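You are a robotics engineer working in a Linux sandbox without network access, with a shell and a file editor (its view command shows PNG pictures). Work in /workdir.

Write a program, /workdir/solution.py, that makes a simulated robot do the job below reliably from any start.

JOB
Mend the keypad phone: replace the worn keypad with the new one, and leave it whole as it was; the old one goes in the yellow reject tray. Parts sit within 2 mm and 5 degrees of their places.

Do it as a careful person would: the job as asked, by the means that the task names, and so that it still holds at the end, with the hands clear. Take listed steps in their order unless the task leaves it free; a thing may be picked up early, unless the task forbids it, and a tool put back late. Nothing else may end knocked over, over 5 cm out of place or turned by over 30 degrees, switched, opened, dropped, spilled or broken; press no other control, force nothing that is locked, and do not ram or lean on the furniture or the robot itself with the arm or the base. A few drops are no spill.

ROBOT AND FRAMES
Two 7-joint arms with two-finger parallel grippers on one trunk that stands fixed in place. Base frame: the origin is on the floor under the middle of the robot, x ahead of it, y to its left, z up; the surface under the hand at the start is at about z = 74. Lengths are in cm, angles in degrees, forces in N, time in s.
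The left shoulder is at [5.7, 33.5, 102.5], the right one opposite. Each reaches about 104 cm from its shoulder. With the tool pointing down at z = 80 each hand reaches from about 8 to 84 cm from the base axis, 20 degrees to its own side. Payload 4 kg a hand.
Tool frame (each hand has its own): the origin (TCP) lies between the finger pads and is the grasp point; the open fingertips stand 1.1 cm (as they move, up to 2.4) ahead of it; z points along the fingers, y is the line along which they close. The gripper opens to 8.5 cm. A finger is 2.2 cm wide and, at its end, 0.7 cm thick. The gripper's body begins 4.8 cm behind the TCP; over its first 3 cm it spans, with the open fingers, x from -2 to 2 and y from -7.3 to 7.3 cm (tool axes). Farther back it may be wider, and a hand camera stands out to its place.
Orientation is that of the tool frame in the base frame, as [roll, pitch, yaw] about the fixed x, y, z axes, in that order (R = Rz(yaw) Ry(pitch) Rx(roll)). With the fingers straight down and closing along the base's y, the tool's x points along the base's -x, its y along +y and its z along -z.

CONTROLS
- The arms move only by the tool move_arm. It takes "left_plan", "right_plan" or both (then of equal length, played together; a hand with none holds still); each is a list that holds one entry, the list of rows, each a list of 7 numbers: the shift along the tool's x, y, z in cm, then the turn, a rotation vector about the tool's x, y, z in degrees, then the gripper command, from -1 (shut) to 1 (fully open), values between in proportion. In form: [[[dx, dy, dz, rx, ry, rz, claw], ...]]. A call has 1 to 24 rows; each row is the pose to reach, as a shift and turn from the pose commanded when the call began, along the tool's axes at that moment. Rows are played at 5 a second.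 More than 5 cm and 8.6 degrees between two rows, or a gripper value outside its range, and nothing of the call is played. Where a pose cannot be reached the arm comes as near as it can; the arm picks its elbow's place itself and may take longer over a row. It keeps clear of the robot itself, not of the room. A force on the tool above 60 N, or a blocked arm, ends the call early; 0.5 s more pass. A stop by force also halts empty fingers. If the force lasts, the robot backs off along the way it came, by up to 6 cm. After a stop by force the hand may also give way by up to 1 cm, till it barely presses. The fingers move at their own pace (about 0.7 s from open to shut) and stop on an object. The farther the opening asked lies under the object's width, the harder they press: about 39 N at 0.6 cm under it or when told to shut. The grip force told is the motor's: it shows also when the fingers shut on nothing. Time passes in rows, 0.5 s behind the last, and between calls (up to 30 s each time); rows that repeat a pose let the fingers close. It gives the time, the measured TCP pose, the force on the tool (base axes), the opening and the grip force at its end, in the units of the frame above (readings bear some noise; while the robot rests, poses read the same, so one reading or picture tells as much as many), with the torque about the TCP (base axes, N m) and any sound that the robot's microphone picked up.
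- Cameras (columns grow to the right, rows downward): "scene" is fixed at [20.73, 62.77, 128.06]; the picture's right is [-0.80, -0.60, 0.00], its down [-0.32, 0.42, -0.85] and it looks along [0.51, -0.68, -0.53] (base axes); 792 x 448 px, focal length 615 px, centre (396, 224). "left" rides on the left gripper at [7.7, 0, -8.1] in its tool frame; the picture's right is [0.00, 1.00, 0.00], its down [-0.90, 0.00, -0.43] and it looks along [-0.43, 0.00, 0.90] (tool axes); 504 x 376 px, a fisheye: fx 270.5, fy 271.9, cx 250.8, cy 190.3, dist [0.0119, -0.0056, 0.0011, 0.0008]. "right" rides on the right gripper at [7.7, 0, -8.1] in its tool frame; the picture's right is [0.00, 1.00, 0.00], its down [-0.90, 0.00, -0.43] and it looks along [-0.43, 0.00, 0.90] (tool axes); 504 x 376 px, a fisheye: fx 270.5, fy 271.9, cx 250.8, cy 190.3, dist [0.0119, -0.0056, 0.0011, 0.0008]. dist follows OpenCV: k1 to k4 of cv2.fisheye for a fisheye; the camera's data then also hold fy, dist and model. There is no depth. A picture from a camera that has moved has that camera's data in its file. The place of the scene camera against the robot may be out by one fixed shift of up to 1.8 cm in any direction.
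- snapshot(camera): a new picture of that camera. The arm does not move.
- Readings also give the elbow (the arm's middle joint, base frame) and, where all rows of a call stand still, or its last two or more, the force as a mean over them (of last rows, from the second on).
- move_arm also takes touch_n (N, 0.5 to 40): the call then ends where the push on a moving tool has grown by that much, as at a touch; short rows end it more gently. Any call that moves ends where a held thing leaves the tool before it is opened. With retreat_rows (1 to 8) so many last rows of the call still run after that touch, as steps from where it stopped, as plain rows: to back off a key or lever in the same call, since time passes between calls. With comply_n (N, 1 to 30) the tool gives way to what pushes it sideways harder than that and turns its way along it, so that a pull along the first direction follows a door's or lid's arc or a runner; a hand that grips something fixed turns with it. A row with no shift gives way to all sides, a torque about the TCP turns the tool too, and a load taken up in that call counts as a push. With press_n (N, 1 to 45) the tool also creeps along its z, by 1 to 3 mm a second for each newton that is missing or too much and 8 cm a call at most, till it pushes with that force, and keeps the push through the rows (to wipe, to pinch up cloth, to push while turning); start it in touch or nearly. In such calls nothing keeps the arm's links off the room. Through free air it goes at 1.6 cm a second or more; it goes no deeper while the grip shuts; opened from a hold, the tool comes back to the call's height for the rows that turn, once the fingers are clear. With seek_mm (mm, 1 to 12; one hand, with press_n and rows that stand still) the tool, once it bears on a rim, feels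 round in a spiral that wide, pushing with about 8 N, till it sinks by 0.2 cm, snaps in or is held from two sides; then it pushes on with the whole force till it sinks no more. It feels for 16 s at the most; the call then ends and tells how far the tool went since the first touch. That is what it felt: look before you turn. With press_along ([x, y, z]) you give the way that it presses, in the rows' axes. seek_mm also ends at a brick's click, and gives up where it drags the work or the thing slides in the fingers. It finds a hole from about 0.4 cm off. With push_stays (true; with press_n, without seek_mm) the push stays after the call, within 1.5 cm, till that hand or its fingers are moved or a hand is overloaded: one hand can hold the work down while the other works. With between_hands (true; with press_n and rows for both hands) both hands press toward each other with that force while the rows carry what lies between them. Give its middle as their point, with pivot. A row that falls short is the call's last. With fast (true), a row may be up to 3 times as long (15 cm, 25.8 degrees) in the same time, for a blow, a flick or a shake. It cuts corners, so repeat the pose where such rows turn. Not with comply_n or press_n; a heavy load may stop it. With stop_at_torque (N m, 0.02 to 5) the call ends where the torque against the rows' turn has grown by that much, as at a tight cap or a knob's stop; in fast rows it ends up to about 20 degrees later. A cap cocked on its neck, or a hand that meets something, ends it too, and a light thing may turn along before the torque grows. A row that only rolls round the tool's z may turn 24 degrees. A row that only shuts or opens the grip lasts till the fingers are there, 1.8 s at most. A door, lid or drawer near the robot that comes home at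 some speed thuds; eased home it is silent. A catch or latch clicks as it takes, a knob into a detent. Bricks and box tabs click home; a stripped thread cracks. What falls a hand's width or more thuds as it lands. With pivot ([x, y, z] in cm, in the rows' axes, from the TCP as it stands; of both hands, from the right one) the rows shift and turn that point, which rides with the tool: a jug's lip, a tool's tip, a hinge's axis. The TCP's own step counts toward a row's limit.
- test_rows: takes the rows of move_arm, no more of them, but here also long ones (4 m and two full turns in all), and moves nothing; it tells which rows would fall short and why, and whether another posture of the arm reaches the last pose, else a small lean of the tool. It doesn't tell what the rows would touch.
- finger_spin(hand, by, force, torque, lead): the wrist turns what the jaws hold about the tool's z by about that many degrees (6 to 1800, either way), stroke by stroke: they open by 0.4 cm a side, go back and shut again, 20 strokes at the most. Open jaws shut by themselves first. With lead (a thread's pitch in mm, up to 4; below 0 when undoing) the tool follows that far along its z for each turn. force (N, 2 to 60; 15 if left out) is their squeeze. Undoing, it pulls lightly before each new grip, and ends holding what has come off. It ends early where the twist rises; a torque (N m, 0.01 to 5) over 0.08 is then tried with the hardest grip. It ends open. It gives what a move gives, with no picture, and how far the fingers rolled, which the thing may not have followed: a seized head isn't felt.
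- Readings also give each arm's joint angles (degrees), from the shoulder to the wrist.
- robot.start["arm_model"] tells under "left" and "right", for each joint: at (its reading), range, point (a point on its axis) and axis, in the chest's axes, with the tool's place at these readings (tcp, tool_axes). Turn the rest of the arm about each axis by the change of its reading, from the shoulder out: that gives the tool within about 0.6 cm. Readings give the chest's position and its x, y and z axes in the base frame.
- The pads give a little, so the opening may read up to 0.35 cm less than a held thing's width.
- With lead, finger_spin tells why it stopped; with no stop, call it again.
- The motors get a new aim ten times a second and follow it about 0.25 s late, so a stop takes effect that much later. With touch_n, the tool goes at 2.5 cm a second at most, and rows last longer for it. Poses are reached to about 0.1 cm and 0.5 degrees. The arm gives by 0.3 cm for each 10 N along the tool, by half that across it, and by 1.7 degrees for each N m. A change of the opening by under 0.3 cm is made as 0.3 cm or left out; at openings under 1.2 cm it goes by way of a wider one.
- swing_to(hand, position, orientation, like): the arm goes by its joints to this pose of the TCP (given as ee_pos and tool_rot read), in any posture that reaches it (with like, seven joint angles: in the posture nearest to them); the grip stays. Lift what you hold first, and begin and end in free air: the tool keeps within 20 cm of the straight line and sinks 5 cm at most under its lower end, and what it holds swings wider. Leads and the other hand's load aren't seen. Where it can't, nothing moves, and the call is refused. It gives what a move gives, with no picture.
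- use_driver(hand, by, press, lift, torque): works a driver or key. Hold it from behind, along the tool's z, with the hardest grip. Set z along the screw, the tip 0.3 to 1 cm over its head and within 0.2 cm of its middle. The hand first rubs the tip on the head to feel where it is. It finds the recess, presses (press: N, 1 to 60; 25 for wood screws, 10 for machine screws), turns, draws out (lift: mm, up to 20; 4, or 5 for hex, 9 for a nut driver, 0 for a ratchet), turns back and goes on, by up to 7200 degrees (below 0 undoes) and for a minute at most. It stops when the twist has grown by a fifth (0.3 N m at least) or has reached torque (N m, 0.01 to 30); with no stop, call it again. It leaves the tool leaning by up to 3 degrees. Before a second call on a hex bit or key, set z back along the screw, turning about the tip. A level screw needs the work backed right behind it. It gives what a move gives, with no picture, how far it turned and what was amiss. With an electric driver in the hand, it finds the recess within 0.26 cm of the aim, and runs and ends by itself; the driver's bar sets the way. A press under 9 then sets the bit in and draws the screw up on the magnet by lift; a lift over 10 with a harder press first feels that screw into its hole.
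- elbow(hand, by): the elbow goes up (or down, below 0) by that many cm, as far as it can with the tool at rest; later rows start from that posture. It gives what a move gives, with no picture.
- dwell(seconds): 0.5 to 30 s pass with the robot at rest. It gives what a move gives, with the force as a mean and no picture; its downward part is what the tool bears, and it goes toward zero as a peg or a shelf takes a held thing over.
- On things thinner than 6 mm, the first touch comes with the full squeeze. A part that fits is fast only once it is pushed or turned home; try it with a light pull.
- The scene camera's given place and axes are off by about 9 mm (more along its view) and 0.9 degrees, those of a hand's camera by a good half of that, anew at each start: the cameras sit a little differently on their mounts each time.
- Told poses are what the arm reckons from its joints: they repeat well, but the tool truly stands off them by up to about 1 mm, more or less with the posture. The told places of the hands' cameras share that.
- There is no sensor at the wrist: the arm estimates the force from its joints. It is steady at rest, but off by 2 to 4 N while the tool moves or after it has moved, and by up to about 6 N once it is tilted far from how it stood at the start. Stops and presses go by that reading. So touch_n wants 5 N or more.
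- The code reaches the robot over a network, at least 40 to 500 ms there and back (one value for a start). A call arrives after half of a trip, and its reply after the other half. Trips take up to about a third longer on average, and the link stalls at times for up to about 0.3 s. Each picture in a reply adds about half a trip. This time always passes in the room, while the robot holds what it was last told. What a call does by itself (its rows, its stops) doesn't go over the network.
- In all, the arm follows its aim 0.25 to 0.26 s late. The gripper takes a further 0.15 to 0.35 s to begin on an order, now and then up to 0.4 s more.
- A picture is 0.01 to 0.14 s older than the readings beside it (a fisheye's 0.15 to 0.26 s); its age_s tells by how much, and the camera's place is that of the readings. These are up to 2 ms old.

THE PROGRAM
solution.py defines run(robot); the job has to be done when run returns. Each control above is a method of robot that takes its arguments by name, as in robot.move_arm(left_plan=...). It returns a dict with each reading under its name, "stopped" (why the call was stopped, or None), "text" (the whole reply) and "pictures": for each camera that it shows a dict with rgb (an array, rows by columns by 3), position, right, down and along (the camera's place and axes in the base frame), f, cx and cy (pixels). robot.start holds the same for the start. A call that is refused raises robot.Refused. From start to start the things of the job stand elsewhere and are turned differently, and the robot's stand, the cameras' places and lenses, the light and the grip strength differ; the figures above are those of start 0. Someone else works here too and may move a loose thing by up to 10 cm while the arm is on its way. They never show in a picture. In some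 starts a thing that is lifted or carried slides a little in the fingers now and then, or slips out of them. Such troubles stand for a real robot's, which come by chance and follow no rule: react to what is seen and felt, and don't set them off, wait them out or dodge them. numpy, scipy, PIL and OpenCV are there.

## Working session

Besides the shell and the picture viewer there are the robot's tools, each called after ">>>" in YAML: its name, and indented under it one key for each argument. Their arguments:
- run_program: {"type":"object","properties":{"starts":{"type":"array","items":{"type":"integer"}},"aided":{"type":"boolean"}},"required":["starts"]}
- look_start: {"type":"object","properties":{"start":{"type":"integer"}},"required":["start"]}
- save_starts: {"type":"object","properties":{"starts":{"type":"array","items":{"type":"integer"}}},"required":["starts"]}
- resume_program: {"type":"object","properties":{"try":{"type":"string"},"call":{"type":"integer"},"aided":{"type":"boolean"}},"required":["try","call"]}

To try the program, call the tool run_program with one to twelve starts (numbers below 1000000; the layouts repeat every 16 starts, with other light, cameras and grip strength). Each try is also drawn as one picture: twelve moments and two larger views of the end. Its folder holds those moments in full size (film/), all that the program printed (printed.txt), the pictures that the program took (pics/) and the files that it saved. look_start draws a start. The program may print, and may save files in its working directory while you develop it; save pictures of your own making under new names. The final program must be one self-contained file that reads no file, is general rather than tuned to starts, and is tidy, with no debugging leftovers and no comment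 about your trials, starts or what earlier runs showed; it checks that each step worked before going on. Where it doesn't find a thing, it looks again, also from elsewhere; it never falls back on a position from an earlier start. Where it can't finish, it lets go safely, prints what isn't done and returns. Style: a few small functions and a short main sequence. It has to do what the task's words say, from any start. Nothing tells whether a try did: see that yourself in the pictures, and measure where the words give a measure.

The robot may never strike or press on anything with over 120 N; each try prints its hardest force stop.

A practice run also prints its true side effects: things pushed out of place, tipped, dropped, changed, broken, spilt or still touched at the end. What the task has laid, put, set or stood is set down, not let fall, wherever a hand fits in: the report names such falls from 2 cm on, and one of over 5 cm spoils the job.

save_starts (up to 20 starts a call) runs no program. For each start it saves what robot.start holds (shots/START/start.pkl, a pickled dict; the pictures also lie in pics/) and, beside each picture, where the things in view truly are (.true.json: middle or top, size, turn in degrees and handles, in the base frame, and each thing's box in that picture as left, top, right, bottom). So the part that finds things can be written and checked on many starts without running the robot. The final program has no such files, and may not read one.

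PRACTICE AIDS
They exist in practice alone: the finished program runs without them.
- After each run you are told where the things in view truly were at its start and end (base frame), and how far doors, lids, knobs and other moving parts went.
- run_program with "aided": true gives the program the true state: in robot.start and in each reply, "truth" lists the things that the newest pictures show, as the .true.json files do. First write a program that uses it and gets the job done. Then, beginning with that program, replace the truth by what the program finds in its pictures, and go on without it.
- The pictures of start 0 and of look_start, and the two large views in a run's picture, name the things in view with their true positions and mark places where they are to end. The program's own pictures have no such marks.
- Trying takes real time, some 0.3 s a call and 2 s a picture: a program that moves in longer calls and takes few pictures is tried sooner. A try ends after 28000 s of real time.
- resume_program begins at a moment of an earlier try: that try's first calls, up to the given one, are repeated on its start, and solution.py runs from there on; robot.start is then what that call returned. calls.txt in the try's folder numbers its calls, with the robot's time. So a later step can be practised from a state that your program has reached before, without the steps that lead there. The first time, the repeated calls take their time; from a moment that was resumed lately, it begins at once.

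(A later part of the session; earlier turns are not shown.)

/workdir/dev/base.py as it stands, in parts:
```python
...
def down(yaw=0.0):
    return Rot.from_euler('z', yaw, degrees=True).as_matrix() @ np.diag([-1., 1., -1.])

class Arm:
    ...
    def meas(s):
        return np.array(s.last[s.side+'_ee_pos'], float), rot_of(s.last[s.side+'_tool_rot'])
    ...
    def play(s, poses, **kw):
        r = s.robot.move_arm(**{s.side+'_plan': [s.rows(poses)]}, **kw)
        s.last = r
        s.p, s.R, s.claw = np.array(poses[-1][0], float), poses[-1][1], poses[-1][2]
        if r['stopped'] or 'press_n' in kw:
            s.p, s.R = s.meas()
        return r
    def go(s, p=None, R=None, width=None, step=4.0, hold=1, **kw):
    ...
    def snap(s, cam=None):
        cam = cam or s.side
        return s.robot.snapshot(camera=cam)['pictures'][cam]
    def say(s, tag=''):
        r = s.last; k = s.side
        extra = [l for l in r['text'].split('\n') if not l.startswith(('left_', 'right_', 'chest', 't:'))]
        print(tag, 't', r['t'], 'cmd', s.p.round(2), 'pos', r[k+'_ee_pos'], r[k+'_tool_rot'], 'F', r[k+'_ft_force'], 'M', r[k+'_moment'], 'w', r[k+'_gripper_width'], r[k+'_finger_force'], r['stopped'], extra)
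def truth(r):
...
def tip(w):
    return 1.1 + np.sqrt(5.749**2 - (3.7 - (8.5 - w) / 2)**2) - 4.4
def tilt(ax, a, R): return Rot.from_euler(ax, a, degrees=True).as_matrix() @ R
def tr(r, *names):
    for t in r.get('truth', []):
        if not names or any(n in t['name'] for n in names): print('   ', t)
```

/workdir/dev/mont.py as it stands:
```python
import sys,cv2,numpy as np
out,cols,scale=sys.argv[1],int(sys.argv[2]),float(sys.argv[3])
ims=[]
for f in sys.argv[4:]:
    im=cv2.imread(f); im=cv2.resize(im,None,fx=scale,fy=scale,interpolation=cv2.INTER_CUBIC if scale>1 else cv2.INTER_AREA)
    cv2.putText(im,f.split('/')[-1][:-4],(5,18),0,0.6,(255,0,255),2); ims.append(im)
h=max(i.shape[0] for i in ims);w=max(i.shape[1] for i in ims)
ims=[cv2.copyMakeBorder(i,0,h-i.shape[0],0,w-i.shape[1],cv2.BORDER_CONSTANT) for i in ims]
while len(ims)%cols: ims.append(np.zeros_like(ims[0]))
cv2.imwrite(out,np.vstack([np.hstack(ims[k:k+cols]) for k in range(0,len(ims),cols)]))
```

View /workdir/v/a.png

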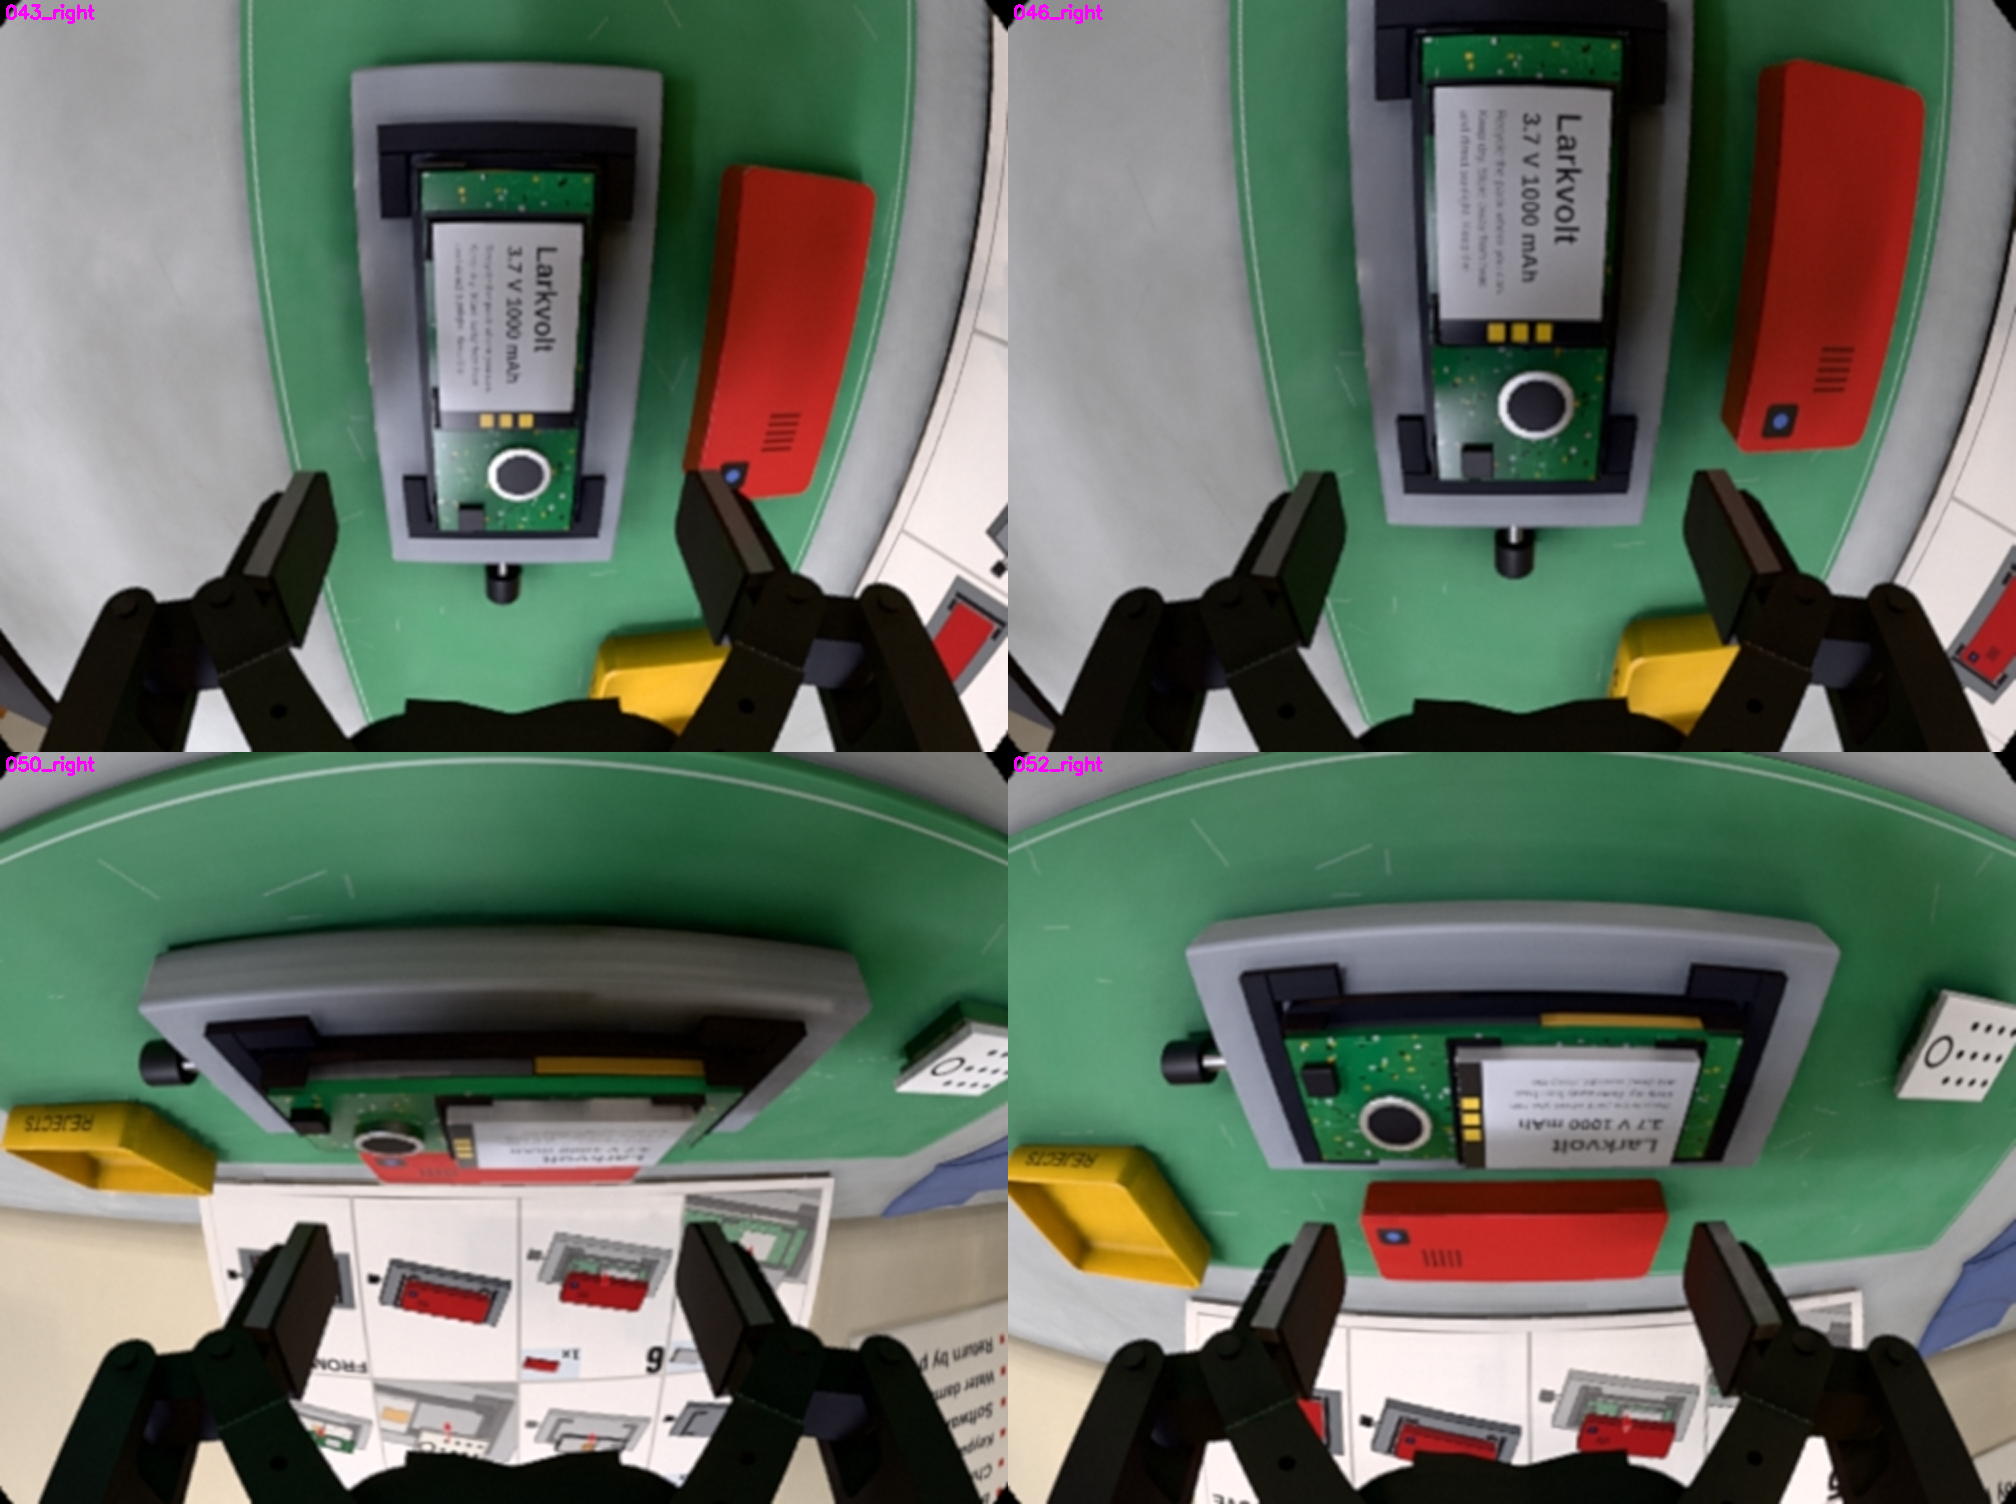

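```bash
cd /workdir; python3 - <<'EOF'
s=open('dev/base.py').read()
s=s.replace("""if not l.startswith(('left_', 'right_', 'chest', 't:'))]""","""if not l.startswith(('left_', 'right_', 'chest', 't:', 'right joints', 'left joints', 'stopped'))]""").replace("r['stopped'], extra)","(r['stopped'] or '')[:60], extra)")
open('dev/base.py','w').write(s)
EOF
cat > dev/e4.py <<'EOF'
def views(a, P):
    a.go(P + [0, -2, 3], down(-90), width=8.5); tr(a.robot.snapshot(camera='right'), 'shell', 'batt', 'circ', 'worn')
    a.go(P + [0, 0, 3], down(0))
    a.go(P + [0, 0, 2], tilt('y', -40, down(0))); a.snap()
    a.go(P + [3, 0, 1.5], tilt('y', -10, down(0))); a.snap()
    a.go(P + [0, 0, 3], down(0))
    a.go(P + [0, 0, 3], down(-90))
def lift(a, xy, ztip, w):
    a.go([*xy, 82.5], down(-90), width=w + 1.0, hold=3)
    a.go([*xy, ztip + tip(w)], step=0.5); a.say('at')
    a.go(width=w - 0.6, hold=4); a.say('grip'); a.snap()
    for k in range(5):
        a.go(a.p + [0, 0, 0.15], hold=1); a.say()
    a.go(a.p + [0, 0, 2], step=1); a.say()
def put(a, xy, z, w):
    a.go([*xy, a.p[2]])
    a.go([*xy, z + 0.5]); a.say()
    a.go([*xy, z - 0.3], step=0.1, touch_n=5); a.say('touch')
    a.go(width=w + 1, hold=3); a.say()
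    a.go([*xy, 82])
def run(robot):
    a = Arm(robot, 'right')
    P = np.array([60.5, -3.5, 78.4])
    lift(a, (60.5, -2.1), 77.72, 3.4)
    put(a, (69.5, 8), 74.72 + tip(3.4), 3.4)
    views(a, P)
    lift(a, (60.5, -3.5), 77.25, 4.0)
    put(a, (69.5, 16.5), 74.65 + tip(4.0), 4.0)
    views(a, P)
    lift(a, (60.5, -0.6), 76.87, 4.0)
    put(a, (69, -22.5), 75.47 + tip(4.0), 4.0)
    views(a, P)
    tr(robot.snapshot(camera='scene'))
EOF
cat dev/base.py dev/e4.py > solution.py
```

```text
(no output)
```

>>> resume_program:
  try: "runs/005_start2"
  call: 44
  aided: true

```text
start 2: the program ran to its end; ended at 173 s after 73 calls; force stops 0; side effects: kp vice was pushed out of place; picture: runs/006_start2/film.png
truly, at the start (base frame, cm): new keypad middle [59.5, 11.5, 75.7], turned -90.0 degrees; front shell middle [60.5, -3.5, 77.0], turned -90.0 degrees; back shell middle [60.5, -3.5, 77.6], turned -90.0 degrees; tray top [69.0, -22.5, 75.0], turned -90.0 degrees; phone vice middle [60.5, -4.7, 75.7], turned -90.0 degrees; yellow reject tray middle [69.0, -22.5, 75.7], turned -90.0 degrees; green job board middle [63.5, -3.5, 74.6], turned -90.0 degrees
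truly, at the end (base frame, cm): new keypad middle [56.1, 3.1, 75.1], turned -89.0 degrees; circuit board middle [63.0, -19.3, 77.9], turned -88.0 degrees; slim battery middle [67.8, -1.2, 74.9], turned -87.0 degrees; front shell middle [64.3, -18.6, 77.1], turned -102.0 degrees; back shell middle [72.1, -10.3, 75.4], turned -86.0 degrees; worn keypad middle [64.8, -15.8, 76.9], turned -102.0 degrees; tray top [70.9, -30.9, 75.0], turned -79.0 degrees; green job board middle [64.2, -10.9, 74.6], turned -87.0 degrees; phone vice middle [64.0, -19.7, 75.7], turned -101.0 degrees; keypad leaflet middle [88.7, -2.4, 87.3], turned -89.0 degrees; yellow reject tray middle [70.9, -30.9, 75.7], turned -79.0 degrees
 154.8 cmd [ 69.16 -22.51  78.73] pos [69.16, -22.51, 78.73] [-179.9, 0.1, 90.0] F [1.2, -1.4, 2.6] M [0.31, 0.15, -0.02] w 3.4 0.0 stopped in row 6 (right hand): the force on the tool changed []
 t 156.7 cmd [ 69.16 -22.51  78.73] pos [68.99, -22.48, 78.76] [-179.9, 0.1, 90.0] F [0.9, 0.9, 1.3] M [0.1, 0.03, -0.12] w 5.04 0.1  []
    {'name': 'circuit board', 'centre': [63.0, -19.3, 77.9], 'size': [10.4, 4.0, 0.8], 'yaw': -88.0, 'tilt': 2, 'foot_top_z': [77.3, 78.5]}
    {'name': 'slim battery', 'centre': [67.8, -1.2, 74.9], 'size': [5.3, 3.4, 0.6], 'yaw': -87.0, 'tilt': 0, 'foot_top_z': [74.6, 75.1]}
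    {'name': 'front shell', 'centre': [64.3, -18.6, 77.1], 'size': [11.1, 4.8, 1.1], 'yaw': -102.0, 'tilt': 0, 'foot_top_z': [76.5, 77.6]}
    {'name': 'back shell', 'centre': [72.1, -10.3, 75.4], 'size': [11.2, 4.8, 1.6], 'yaw': -86.0, 'tilt': 0, 'foot_top_z': [74.6, 76.2]}
    {'name': 'worn keypad', 'centre': [64.8, -15.8, 76.9], 'size': [4.6, 4.0, 0.8], 'yaw': -102.0, 'tilt': 0, 'foot_top_z': [76.6, 77.3]}
    {'name': 'new keypad', 'centre': [56.1, 3.1, 75.1], 'size': [4.6, 4.0, 0.8], 'yaw': -89.0, 'tilt': 5, 'foot_top_z': [74.6, 75.7]}
    {'name': 'circuit board', 'centre': [63.0, -19.3, 77.9], 'size': [10.4, 4.0, 0.8], 'yaw': -88.0, 'tilt': 2, 'foot_top_z': [77.3, 78.5]}
    {'name': 'slim battery', 'centre': [67.8, -1.2, 74.9], 'size': [5.3, 3.4, 0.6], 'yaw': -87.0, 'tilt': 0, 'foot_top_z': [74.6, 75.1]}
    {'name': 'front shell', 'centre': [64.3, -18.6, 77.1], 'size': [11.1, 4.8, 1.1], 'yaw': -102.0, 'tilt': 0, 'foot_top_z': [76.5, 77.6]}
    {'name': 'back shell', 'centre': [72.1, -10.3, 75.4], 'size': [11.2, 4.8, 1.6], 'yaw': -86.0, 'tilt': 0, 'foot_top_z': [74.6, 76.2]}
    {'name': 'worn keypad', 'centre': [64.8, -15.8, 76.9], 'size': [4.6, 4.0, 0.8], 'yaw': -102.0, 'tilt': 0, 'foot_top_z': [76.6, 77.3]}
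    {'name': 'tray', 'top': [70.9, -30.9, 75.0], 'size': [8.4, 7.4], 'yaw': -79.0}
    {'name': 'green job board', 'centre': [64.2, -10.9, 74.6], 'size': [50.0, 22.0, 1.3], 'yaw': -87.0, 'tilt': 0, 'foot_top_z': [74.0, 75.3]}
    {'name': 'phone vice', 'centre': [64.0, -19.7, 75.7], 'size': [18.4, 8.0, 2.1], 'yaw': -101.0, 'tilt': 0, 'foot_top_z': [74.6, 76.7]}
    {'name': 'keypad leaflet', 'centre': [88.7, -2.4, 87.3], 'size': [42.0, 19.3, 26.5], 'yaw': -89.0, 'tilt': 0, 'foot_top_z': [74.0, 100.5]}
    {'name': 'yellow reject tray', 'centre': [70.9, -30.9, 75.7], 'size': [9.0, 8.0, 2.2], 'yaw': -79.0, 'tilt': 0, 'foot_top_z': [74.6, 76.8]}
```

```bash
cd /workdir; R=runs/006_start2; grep -v "^    {" $R/printed.txt | cut -c1-230; ls $R/pics/*.png; python3 dev/mont.py v/a.png 3 1.3 $(ls $R/pics/*right.png | tail -n 12)
```

```text
at t 66.2 cmd [60.5  -2.1  80.05] pos [60.52, -2.11, 80.05] [-179.8, -0.2, 90.0] F [0.9, 0.4, -0.8] M [-0.02, 0.33, 0.18] w 4.4 0.2  []
grip t 68.2 cmd [60.5  -2.1  80.05] pos [60.53, -2.11, 80.06] [-179.8, -0.2, 90.0] F [0.8, 0.5, -0.6] M [-0.04, 0.33, 0.17] w 3.4 18.8  []
 t 69.4 cmd [60.5 -2.1 80.2] pos [60.51, -2.11, 80.18] [-179.8, -0.2, 90.0] F [1.1, 0.3, -0.9] M [0.03, 0.34, 0.17] w 3.4 19.3  []
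 t 70.5 cmd [60.5  -2.1  80.35] pos [60.5, -2.11, 80.37] [-179.9, -0.2, 90.0] F [-0.4, 0.2, -1.2] M [0.13, 0.03, 0.12] w 3.4 18.9  []
 t 71.5 cmd [60.5 -2.1 80.5] pos [60.52, -2.12, 80.46] [-179.8, -0.2, 90.0] F [0.8, 1.0, -0.3] M [-0.02, 0.29, 0.09] w 3.4 18.8  []
 t 72.5 cmd [60.5  -2.1  80.65] pos [60.53, -2.11, 80.68] [-179.8, -0.2, 90.0] F [-0.1, 0.8, -1.2] M [0.04, 0.01, -0.04] w 3.4 19.3  []
 t 73.6 cmd [60.5 -2.1 80.8] pos [60.53, -2.1, 80.76] [-179.8, -0.2, 90.0] F [0.0, 0.5, -1.5] M [0.13, -0.09, -0.04] w 3.4 19.5  []
 t 74.8 cmd [60.5 -2.1 82.8] pos [60.53, -2.07, 82.76] [-179.8, -0.2, 90.0] F [0.0, 0.8, -1.4] M [-0.19, -0.12, -0.22] w 3.4 19.2  []
 t 78.1 cmd [69.5   8.   77.55] pos [67.6, 5.81, 77.55] [179.8, -0.3, 90.0] F [1.3, 0.7, -1.0] M [0.05, 0.21, -0.13] w 3.4 19.5  []
touch t 80.5 cmd [67.62  5.88 77.09] pos [67.62, 5.88, 77.09] [179.8, -0.3, 90.0] F [0.9, -0.3, -0.2] M [0.17, 0.26, -0.01] w 3.4 19.6 stopped in row 9 (right hand): the force on the tool changed []
 t 82.3 cmd [67.62  5.88 77.09] pos [67.62, 5.89, 77.09] [179.8, -0.3, 90.0] F [0.9, -0.3, -1.2] M [0.15, 0.24, -0.01] w 4.4 0.1  []
at t 102.8 cmd [60.5  -3.5  79.51] pos [59.12, -4.87, 76.66] [179.5, -0.2, 90.2] F [-1.7, -0.8, 9.6] M [0.09, 0.28, -0.01] w 5.16 1.1  []
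grip t 105.1 cmd [60.5  -3.5  79.51] pos [58.99, -4.89, 76.91] [179.8, -0.3, 90.2] F [-5.1, 0.8, 13.3] M [-0.39, 0.34, -0.07] w 3.56 4.6  []
 t 106.3 cmd [60.5  -3.5  79.66] pos [58.99, -4.89, 76.91] [179.8, -0.4, 90.2] F [-4.9, 1.3, 11.3] M [-0.36, 0.3, -0.1] w 3.56 4.4  []
 t 107.4 cmd [60.5  -3.5  79.81] pos [58.98, -4.9, 76.92] [179.8, -0.4, 90.2] F [-4.1, 1.8, 8.3] M [-0.31, 0.25, -0.12] w 3.56 3.4  []
 t 108.8 cmd [59.03 -4.88 76.95] pos [59.03, -4.88, 76.95] [179.8, -0.2, 90.2] F [-1.1, 0.3, 0.8] M [0.0, -0.15, -0.13] w 3.32 0.1 stopped in row 2 (right hand): the held thing left the tool; []
 t 109.8 cmd [59.03 -4.88 77.1 ] pos [59.01, -4.89, 77.04] [179.7, -0.2, 90.2] F [-0.2, 1.2, -0.1] M [-0.12, -0.06, -0.16] w 3.32 0.0  []
 t 110.9 cmd [59.03 -4.88 77.25] pos [59.03, -4.86, 77.25] [179.7, -0.2, 90.2] F [1.3, 0.8, -0.9] M [-0.05, 0.19, -0.18] w 3.32 0.1  []
 t 112.1 cmd [59.03 -4.88 79.25] pos [59.04, -4.89, 79.21] [179.7, -0.2, 90.2] F [0.3, 0.2, -1.3] M [0.12, 0.06, -0.08] w 3.32 0.0  []
 t 115.5 cmd [69.5  16.5  77.41] pos [65.89, 9.32, 77.43] [179.7, -0.2, 90.2] F [0.2, 0.0, -0.9] M [0.19, 0.25, -0.14] w 3.32 0.1  []
touch t 117.9 cmd [65.92  9.25 76.96] pos [65.92, 9.25, 76.96] [179.8, -0.2, 90.2] F [-0.2, 0.9, 1.2] M [-0.02, 0.31, 0.02] w 3.35 0.7 stopped in row 9 (right hand): the force on the tool changed []
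 t 119.7 cmd [65.92  9.25 76.96] pos [65.94, 9.26, 76.95] [179.8, -0.1, 90.2] F [-0.8, 1.3, 0.0] M [0.0, 0.05, 0.08] w 5.04 0.0  []
at t 141.0 cmd [60.5  -0.6  79.13] pos [60.48, -0.61, 79.11] [-180.0, 0.1, 90.0] F [-0.1, 1.3, 0.6] M [-0.07, 0.05, -0.08] w 5.04 0.0  []
grip t 143.2 cmd [60.5  -0.6  79.13] pos [60.48, -0.61, 79.13] [-180.0, 0.1, 90.0] F [-0.1, 1.2, 0.7] M [-0.05, 0.05, -0.07] w 3.44 0.1  []
 t 144.5 cmd [60.5  -0.6  79.28] pos [60.5, -0.59, 79.32] [-180.0, 0.1, 90.0] F [-0.4, 2.3, -0.7] M [-0.19, -0.1, -0.06] w 3.44 0.1  []
 t 145.5 cmd [60.5  -0.6  79.43] pos [60.51, -0.6, 79.43] [-180.0, 0.1, 90.0] F [-0.4, 2.4, -0.2] M [-0.09, -0.03, -0.11] w 3.44 0.1  []
 t 146.6 cmd [60.5  -0.6  79.58] pos [60.52, -0.59, 79.54] [-180.0, 0.1, 90.0] F [0.1, 1.8, -0.9] M [-0.01, 0.09, -0.07] w 3.44 0.1  []
 t 147.6 cmd [60.5  -0.6  79.73] pos [60.5, -0.61, 79.78] [-180.0, 0.1, 90.0] F [-0.1, 2.0, -0.5] M [-0.12, 0.07, -0.04] w 3.44 0.2  []
 t 148.7 cmd [60.5  -0.6  79.88] pos [60.49, -0.6, 79.86] [-180.0, 0.1, 90.0] F [-0.5, 0.3, -0.7] M [0.13, 0.0, -0.04] w 3.44 0.0  []
 t 149.9 cmd [60.5  -0.6  81.88] pos [60.47, -0.57, 81.92] [-180.0, 0.1, 90.0] F [-1.1, 0.7, -2.6] M [-0.07, -0.06, -0.02] w 3.44 0.0  []
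 t 153.1 cmd [ 69.   -22.5   78.23] pos [69.16, -22.5, 78.72] [-180.0, 0.1, 90.0] F [1.7, -0.7, 7.9] M [0.34, 0.45, 0.02] w 3.44 0.7  []
touch t 154.8 cmd [ 69.16 -22.51  78.73] pos [69.16, -22.51, 78.73] [-179.9, 0.1, 90.0] F [1.2, -1.4, 2.6] M [0.31, 0.15, -0.02] w 3.4 0.0 stopped in row 6 (right hand): the force on the tool changed []
 t 156.7 cmd [ 69.16 -22.51  78.73] pos [68.99, -22.48, 78.76] [-179.9, 0.1, 90.0] F [0.9, 0.9, 1.3] M [0.1, 0.03, -0.12] w 5.04 0.1  []
runs/006_start2/pics/062_right.png
runs/006_start2/pics/078_right.png
runs/006_start2/pics/082_right.png
runs/006_start2/pics/084_right.png
runs/006_start2/pics/092_right.png
runs/006_start2/pics/107_right.png
runs/006_start2/pics/111_right.png
runs/006_start2/pics/113_right.png
runs/006_start2/pics/121_right.png
runs/006_start2/pics/135_right.png
runs/006_start2/pics/139_right.png
runs/006_start2/pics/141_right.png
runs/006_start2/pics/145_scene.png
```

View /workdir/v/a.png

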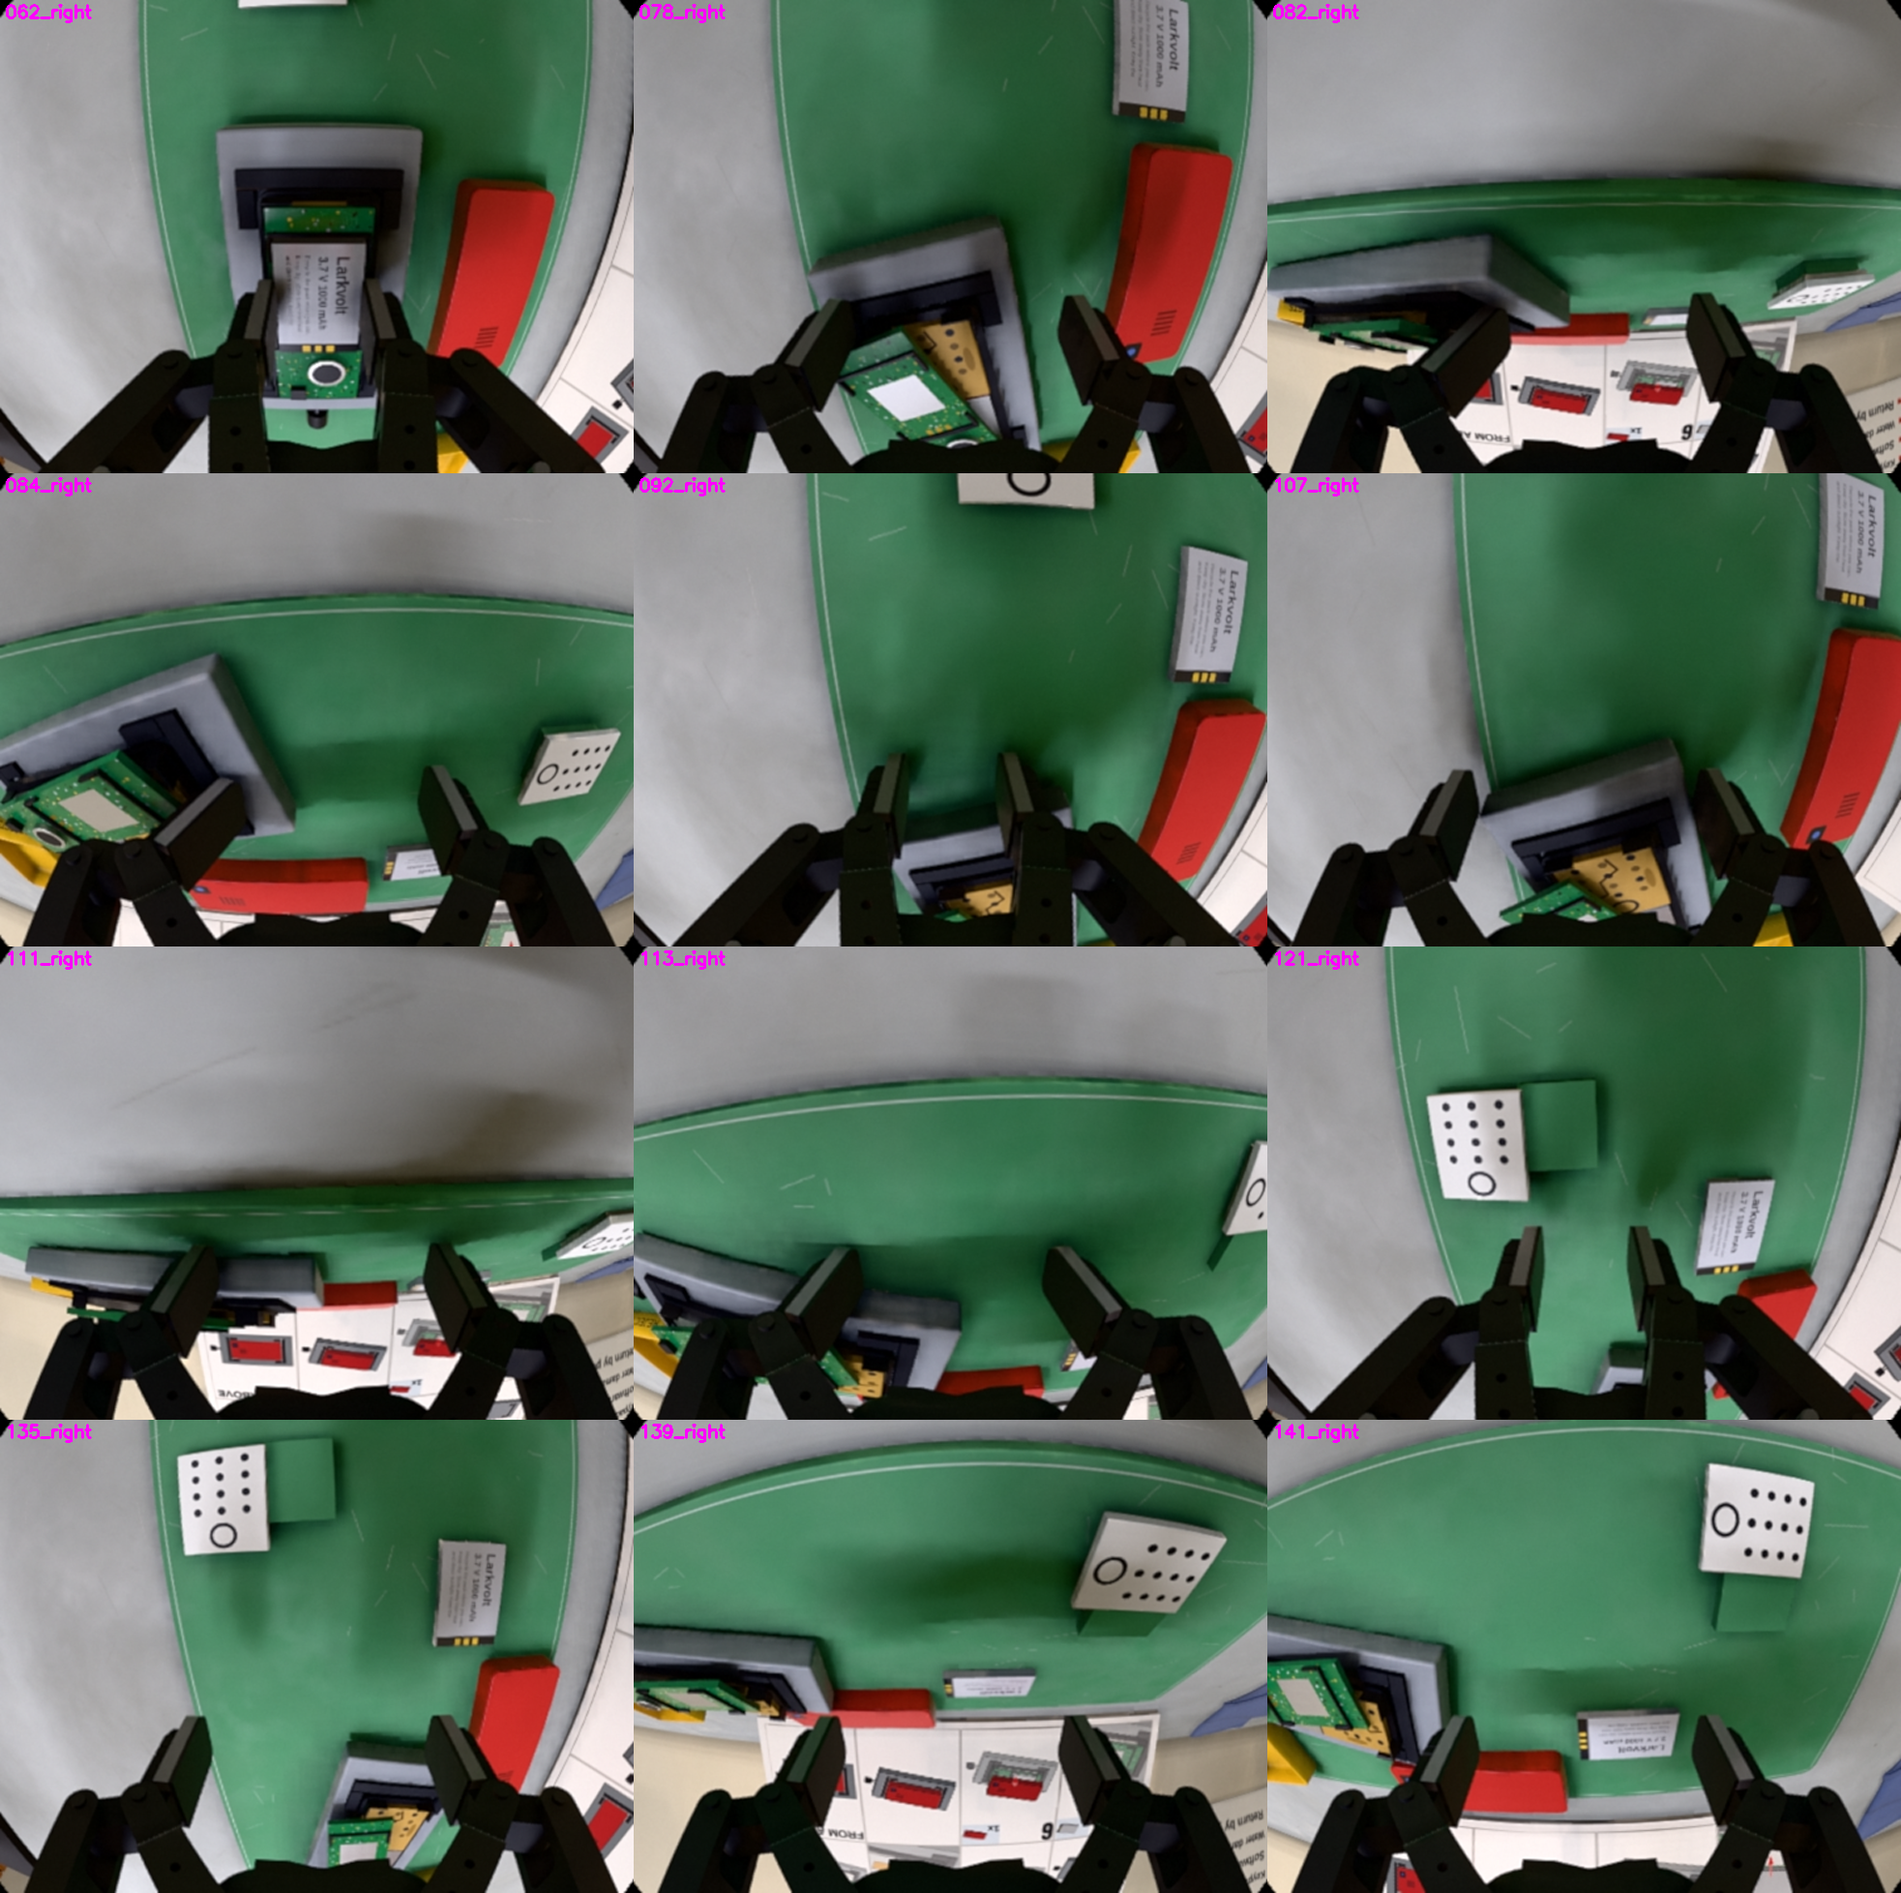

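```bash
cd /workdir; python3 - <<'EOF'
s=open('dev/base.py').read()
s=s.replace("""        if r['stopped'] or 'press_n' in kw:
            s.p, s.R = s.meas()
""","""        if 'out of reach' in r['text']:
            s.p, s.R = s.meas(); s.say('REACH')
            raise RuntimeError('reach')
        if r['stopped'] or 'press_n' in kw:
            s.p = np.array([s.p[0], s.p[1], s.meas()[0][2]])
            if np.linalg.norm(s.p - s.meas()[0]) > 0.3: s.p, s.R = s.meas()
""")
open('dev/base.py','w').write(s)
s=open('dev/e4.py').read()
s=s.replace("(69.5, 8), 74.72","(57.5, -22.5), 74.72").replace("(69.5, 16.5), 74.65","(47.5, -3.5), 74.05").replace("    a.go([*xy, 82])","    a.go([*xy, 83])")
open('dev/e4.py','w').write(s)
EOF
cat dev/base.py dev/e4.py > solution.py
```

```text
(no output)
```

>>> resume_program:
  try: "runs/005_start2"
  call: 44
  aided: true

```text
start 2: the program ran to its end; ended at 169 s after 73 calls; force stops 0; side effects: none; picture: runs/007_start2/film.png
truly, at the start (base frame, cm): new keypad middle [59.5, 11.5, 75.7], turned -90.0 degrees; front shell middle [60.5, -3.5, 77.0], turned -90.0 degrees; back shell middle [60.5, -3.5, 77.6], turned -90.0 degrees; tray top [69.0, -22.5, 75.0], turned -90.0 degrees; phone vice middle [60.5, -4.7, 75.7], turned -90.0 degrees; yellow reject tray middle [69.0, -22.5, 75.7], turned -90.0 degrees; green job board middle [63.5, -3.5, 74.6], turned -90.0 degrees
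truly, at the end (base frame, cm): new keypad middle [59.5, 11.5, 75.7], turned -90.0 degrees; circuit board middle [47.5, -3.4, 74.4], turned -90.0 degrees; slim battery middle [57.5, -22.5, 74.9], turned -90.0 degrees; front shell middle [60.5, -3.5, 77.0], turned -90.0 degrees; back shell middle [69.5, -3.4, 75.4], turned -89.0 degrees; worn keypad middle [66.0, -13.8, 76.5], turned -116.0 degrees; tray top [66.0, -13.3, 76.2], turned -117.0 degrees; phone vice middle [60.5, -4.7, 75.7], turned -90.0 degrees; green job board middle [63.5, -3.5, 74.6], turned -90.0 degrees; yellow reject tray middle [66.1, -13.4, 76.8], turned -117.0 degrees; keypad leaflet middle [88.7, -2.4, 87.3], turned -89.0 degrees
 t 150.7 cmd [ 69.  -22.5  77.7] pos [69.06, -22.41, 77.7] [-179.8, 0.0, 90.1] F [-0.3, 0.1, -0.2] M [0.03, -0.09, -0.05] w 3.88 18.1 stopped in row 9 (right hand): the force on the tool changed []
 t 152.8 cmd [ 69.  -22.5  77.7] pos [69.06, -22.41, 77.67] [-179.8, 0.0, 90.1] F [-0.5, -0.3, -1.0] M [0.03, -0.08, -0.04] w 4.96 0.1  []
    {'name': 'circuit board', 'centre': [47.5, -3.4, 74.4], 'size': [10.4, 4.0, 0.8], 'yaw': -90.0, 'tilt': 0, 'foot_top_z': [74.0, 74.8]}
    {'name': 'slim battery', 'centre': [57.5, -22.5, 74.9], 'size': [5.3, 3.4, 0.6], 'yaw': -90.0, 'tilt': 0, 'foot_top_z': [74.6, 75.1]}
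    {'name': 'front shell', 'centre': [60.5, -3.5, 77.0], 'size': [11.1, 4.8, 1.1], 'yaw': -90.0, 'tilt': 0, 'foot_top_z': [76.4, 77.5]}
    {'name': 'back shell', 'centre': [69.4, -3.4, 75.4], 'size': [11.2, 4.8, 1.6], 'yaw': -90.0, 'tilt': 0, 'foot_top_z': [74.6, 76.2]}
    {'name': 'worn keypad', 'centre': [64.7, -11.9, 77.1], 'size': [4.6, 4.0, 0.8], 'yaw': -89.0, 'tilt': 19, 'foot_top_z': [75.8, 78.4]}
    {'name': 'new keypad', 'centre': [59.5, 11.5, 75.7], 'size': [4.6, 4.0, 0.8], 'yaw': -90.0, 'tilt': 0, 'foot_top_z': [75.3, 76.1]}
    {'name': 'circuit board', 'centre': [47.5, -3.4, 74.4], 'size': [10.4, 4.0, 0.8], 'yaw': -90.0, 'tilt': 0, 'foot_top_z': [74.0, 74.8]}
    {'name': 'slim battery', 'centre': [57.5, -22.5, 74.9], 'size': [5.3, 3.4, 0.6], 'yaw': -90.0, 'tilt': 0, 'foot_top_z': [74.6, 75.1]}
    {'name': 'front shell', 'centre': [60.5, -3.5, 77.0], 'size': [11.1, 4.8, 1.1], 'yaw': -90.0, 'tilt': 0, 'foot_top_z': [76.4, 77.5]}
    {'name': 'back shell', 'centre': [69.5, -3.4, 75.4], 'size': [11.2, 4.8, 1.6], 'yaw': -89.0, 'tilt': 0, 'foot_top_z': [74.6, 76.2]}
    {'name': 'worn keypad', 'centre': [66.0, -13.8, 76.5], 'size': [4.6, 4.0, 0.8], 'yaw': -116.0, 'tilt': 17, 'foot_top_z': [75.5, 77.4]}
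    {'name': 'tray', 'top': [66.0, -13.3, 76.2], 'size': [8.4, 7.4], 'yaw': -117.0}
    {'name': 'phone vice', 'centre': [60.5, -4.7, 75.7], 'size': [18.4, 8.0, 2.1], 'yaw': -90.0, 'tilt': 0, 'foot_top_z': [74.6, 76.7]}
    {'name': 'green job board', 'centre': [63.5, -3.5, 74.6], 'size': [50.0, 22.0, 1.3], 'yaw': -90.0, 'tilt': 0, 'foot_top_z': [74.0, 75.3]}
    {'name': 'yellow reject tray', 'centre': [66.1, -13.4, 76.8], 'size': [9.0, 8.0, 2.2], 'yaw': -117.0, 'tilt': 17, 'foot_top_z': [74.6, 79.1]}
    {'name': 'keypad leaflet', 'centre': [88.7, -2.4, 87.3], 'size': [42.0, 19.3, 26.5], 'yaw': -89.0, 'tilt': 0, 'foot_top_z': [74.0, 100.5]}
```

```bash
cd /workdir; R=runs/007_start2; grep -v "^    {" $R/printed.txt | cut -c1-200 | tail -n 24;  python3 dev/mont.py v/a.png 3 1.3 $(ls $R/pics/*right.png | tail -n 12); grep -n snapshot $R/calls.txt
```

```text
touch t 80.0 cmd [ 57.5  -22.5   77.04] pos [57.56, -22.48, 77.04] [-179.8, -0.2, 90.0] F [0.9, -0.7, -0.1] M [0.22, 0.19, -0.2] w 3.4 19.6 stopped in row 6 (right hand): the force on the tool changed
 t 81.9 cmd [ 57.5  -22.5   77.04] pos [57.56, -22.48, 77.04] [-179.8, -0.2, 90.0] F [0.8, -0.9, -0.1] M [0.23, 0.21, -0.2] w 4.4 0.0  []
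at t 101.3 cmd [60.5  -3.5  79.51] pos [60.5, -3.5, 79.53] [-179.9, -0.1, 90.0] F [0.6, -1.0, 1.2] M [0.19, 0.2, 0.05] w 5.04 0.1  []
grip t 103.3 cmd [60.5  -3.5  79.51] pos [60.51, -3.5, 79.57] [-179.9, -0.1, 90.0] F [0.7, -0.9, 1.2] M [0.18, 0.19, 0.05] w 4.0 19.3  []
 t 104.5 cmd [60.5  -3.5  79.66] pos [60.52, -3.5, 79.68] [-179.9, -0.1, 90.0] F [1.1, 0.6, 1.0] M [-0.08, 0.24, 0.0] w 4.0 19.5  []
 t 105.6 cmd [60.5  -3.5  79.81] pos [60.53, -3.47, 79.88] [-179.9, -0.1, 90.0] F [0.7, 0.7, -0.6] M [0.05, 0.06, -0.14] w 4.0 19.4  []
 t 106.6 cmd [60.5  -3.5  79.96] pos [60.54, -3.45, 80.02] [-179.9, -0.1, 90.0] F [0.9, 0.8, -0.9] M [0.08, 0.1, -0.18] w 4.0 19.0  []
 t 107.7 cmd [60.5  -3.5  80.11] pos [60.54, -3.47, 80.14] [-179.9, -0.1, 90.0] F [0.6, 1.5, -1.5] M [-0.07, 0.03, -0.16] w 4.0 18.6  []
 t 108.7 cmd [60.5  -3.5  80.26] pos [60.56, -3.49, 80.32] [-179.9, -0.1, 90.0] F [-0.7, 1.1, -1.1] M [0.02, -0.18, -0.26] w 4.0 19.2  []
 t 109.9 cmd [60.5  -3.5  82.26] pos [60.49, -3.5, 82.3] [-179.9, -0.1, 90.0] F [1.0, 1.3, -1.4] M [-0.01, 0.07, -0.12] w 4.0 19.0  []
 t 112.8 cmd [47.5  -3.5  76.81] pos [47.5, -3.44, 76.87] [-179.9, -0.1, 90.0] F [-0.6, 0.2, -0.6] M [0.14, -0.06, -0.05] w 4.0 19.5  []
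touch t 115.5 cmd [47.5  -3.5  76.36] pos [47.52, -3.43, 76.36] [-179.9, -0.1, 90.0] F [0.5, 1.1, -0.4] M [-0.03, 0.11, 0.01] w 4.0 18.9 stopped in row 9 (right hand): the force on the tool changed []
 t 117.1 cmd [47.5  -3.5  76.36] pos [47.52, -3.43, 76.36] [-179.9, -0.1, 90.0] F [0.6, 1.2, -0.4] M [-0.04, 0.11, 0.01] w 5.0 0.1  []
at t 136.3 cmd [60.5  -0.6  79.13] pos [60.52, -0.54, 79.09] [-179.8, 0.0, 90.1] F [0.6, 0.1, 0.0] M [0.16, 0.18, 0.01] w 5.0 0.1  []
grip t 138.4 cmd [60.5  -0.6  79.13] pos [60.53, -0.54, 79.13] [-179.8, 0.0, 90.1] F [0.6, 0.3, -0.3] M [0.14, 0.19, 0.01] w 3.88 18.4  []
 t 139.6 cmd [60.5  -0.6  79.28] pos [60.53, -0.53, 79.22] [-179.8, -0.1, 90.1] F [-0.7, 1.4, -0.5] M [-0.06, 0.01, -0.04] w 3.88 18.2  []
 t 140.7 cmd [60.5  -0.6  79.43] pos [60.52, -0.55, 79.44] [-179.8, -0.1, 90.1] F [-0.1, 1.6, -1.4] M [-0.08, 0.05, -0.06] w 3.88 18.6  []
 t 141.7 cmd [60.5  -0.6  79.58] pos [60.53, -0.54, 79.54] [-179.8, 0.0, 90.1] F [-0.1, 0.7, -0.6] M [0.01, 0.08, -0.1] w 3.88 18.4  []
 t 142.8 cmd [60.5  -0.6  79.73] pos [60.54, -0.55, 79.66] [-179.8, 0.0, 90.1] F [0.2, -0.3, -0.9] M [0.16, 0.08, -0.09] w 3.88 19.0  []
 t 143.8 cmd [60.5  -0.6  79.88] pos [60.56, -0.54, 79.88] [-179.8, -0.1, 90.1] F [1.0, -0.2, -1.2] M [0.1, 0.12, -0.06] w 3.88 18.5  []
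 t 145.0 cmd [60.5  -0.6  81.88] pos [60.53, -0.52, 81.86] [-179.8, 0.0, 90.1] F [-0.1, 1.7, -1.0] M [-0.06, -0.06, -0.3] w 3.88 18.6  []
 t 148.2 cmd [ 69.   -22.5   78.23] pos [69.03, -22.39, 78.09] [-179.8, 0.0, 90.1] F [0.8, 0.5, -0.3] M [0.0, 0.04, 0.01] w 3.88 17.9  []
touch t 150.7 cmd [ 69.  -22.5  77.7] pos [69.06, -22.41, 77.7] [-179.8, 0.0, 90.1] F [-0.3, 0.1, -0.2] M [0.03, -0.09, -0.05] w 3.88 18.1 stopped in row 9 (right hand): the force on the tool changed 
 t 152.8 cmd [ 69.  -22.5  77.7] pos [69.06, -22.41, 77.67] [-179.8, 0.0, 90.1] F [-0.5, -0.3, -1.0] M [0.03, -0.08, -0.04] w 4.96 0.1  []
3:3 5.1 s snapshot
5:5 7.0 s snapshot
9:9 14.0 s snapshot
15:15 24.1 s snapshot
17:17 26.4 s snapshot
27:27 37.9 s snapshot
28:28 38.1 s snapshot
35:35 48.2 s snapshot
37:37 49.5 s snapshot
40:40 55.4 s snapshot
42:42 57.6 s snapshot
48:48 68.3 s snapshot
61:61 85.2 s snapshot
64:64 91.0 s snapshot
66:66 93.2 s snapshot
72:72 103.4 s snapshot
85:85 120.1 s snapshot
88:88 125.9 s snapshot
90:90 128.1 s snapshot
96:96 138.5 s snapshot
109:109 156.1 s snapshot
112:112 161.8 s snapshot
114:114 163.9 s snapshot
117:117 168.6 s snapshot
```

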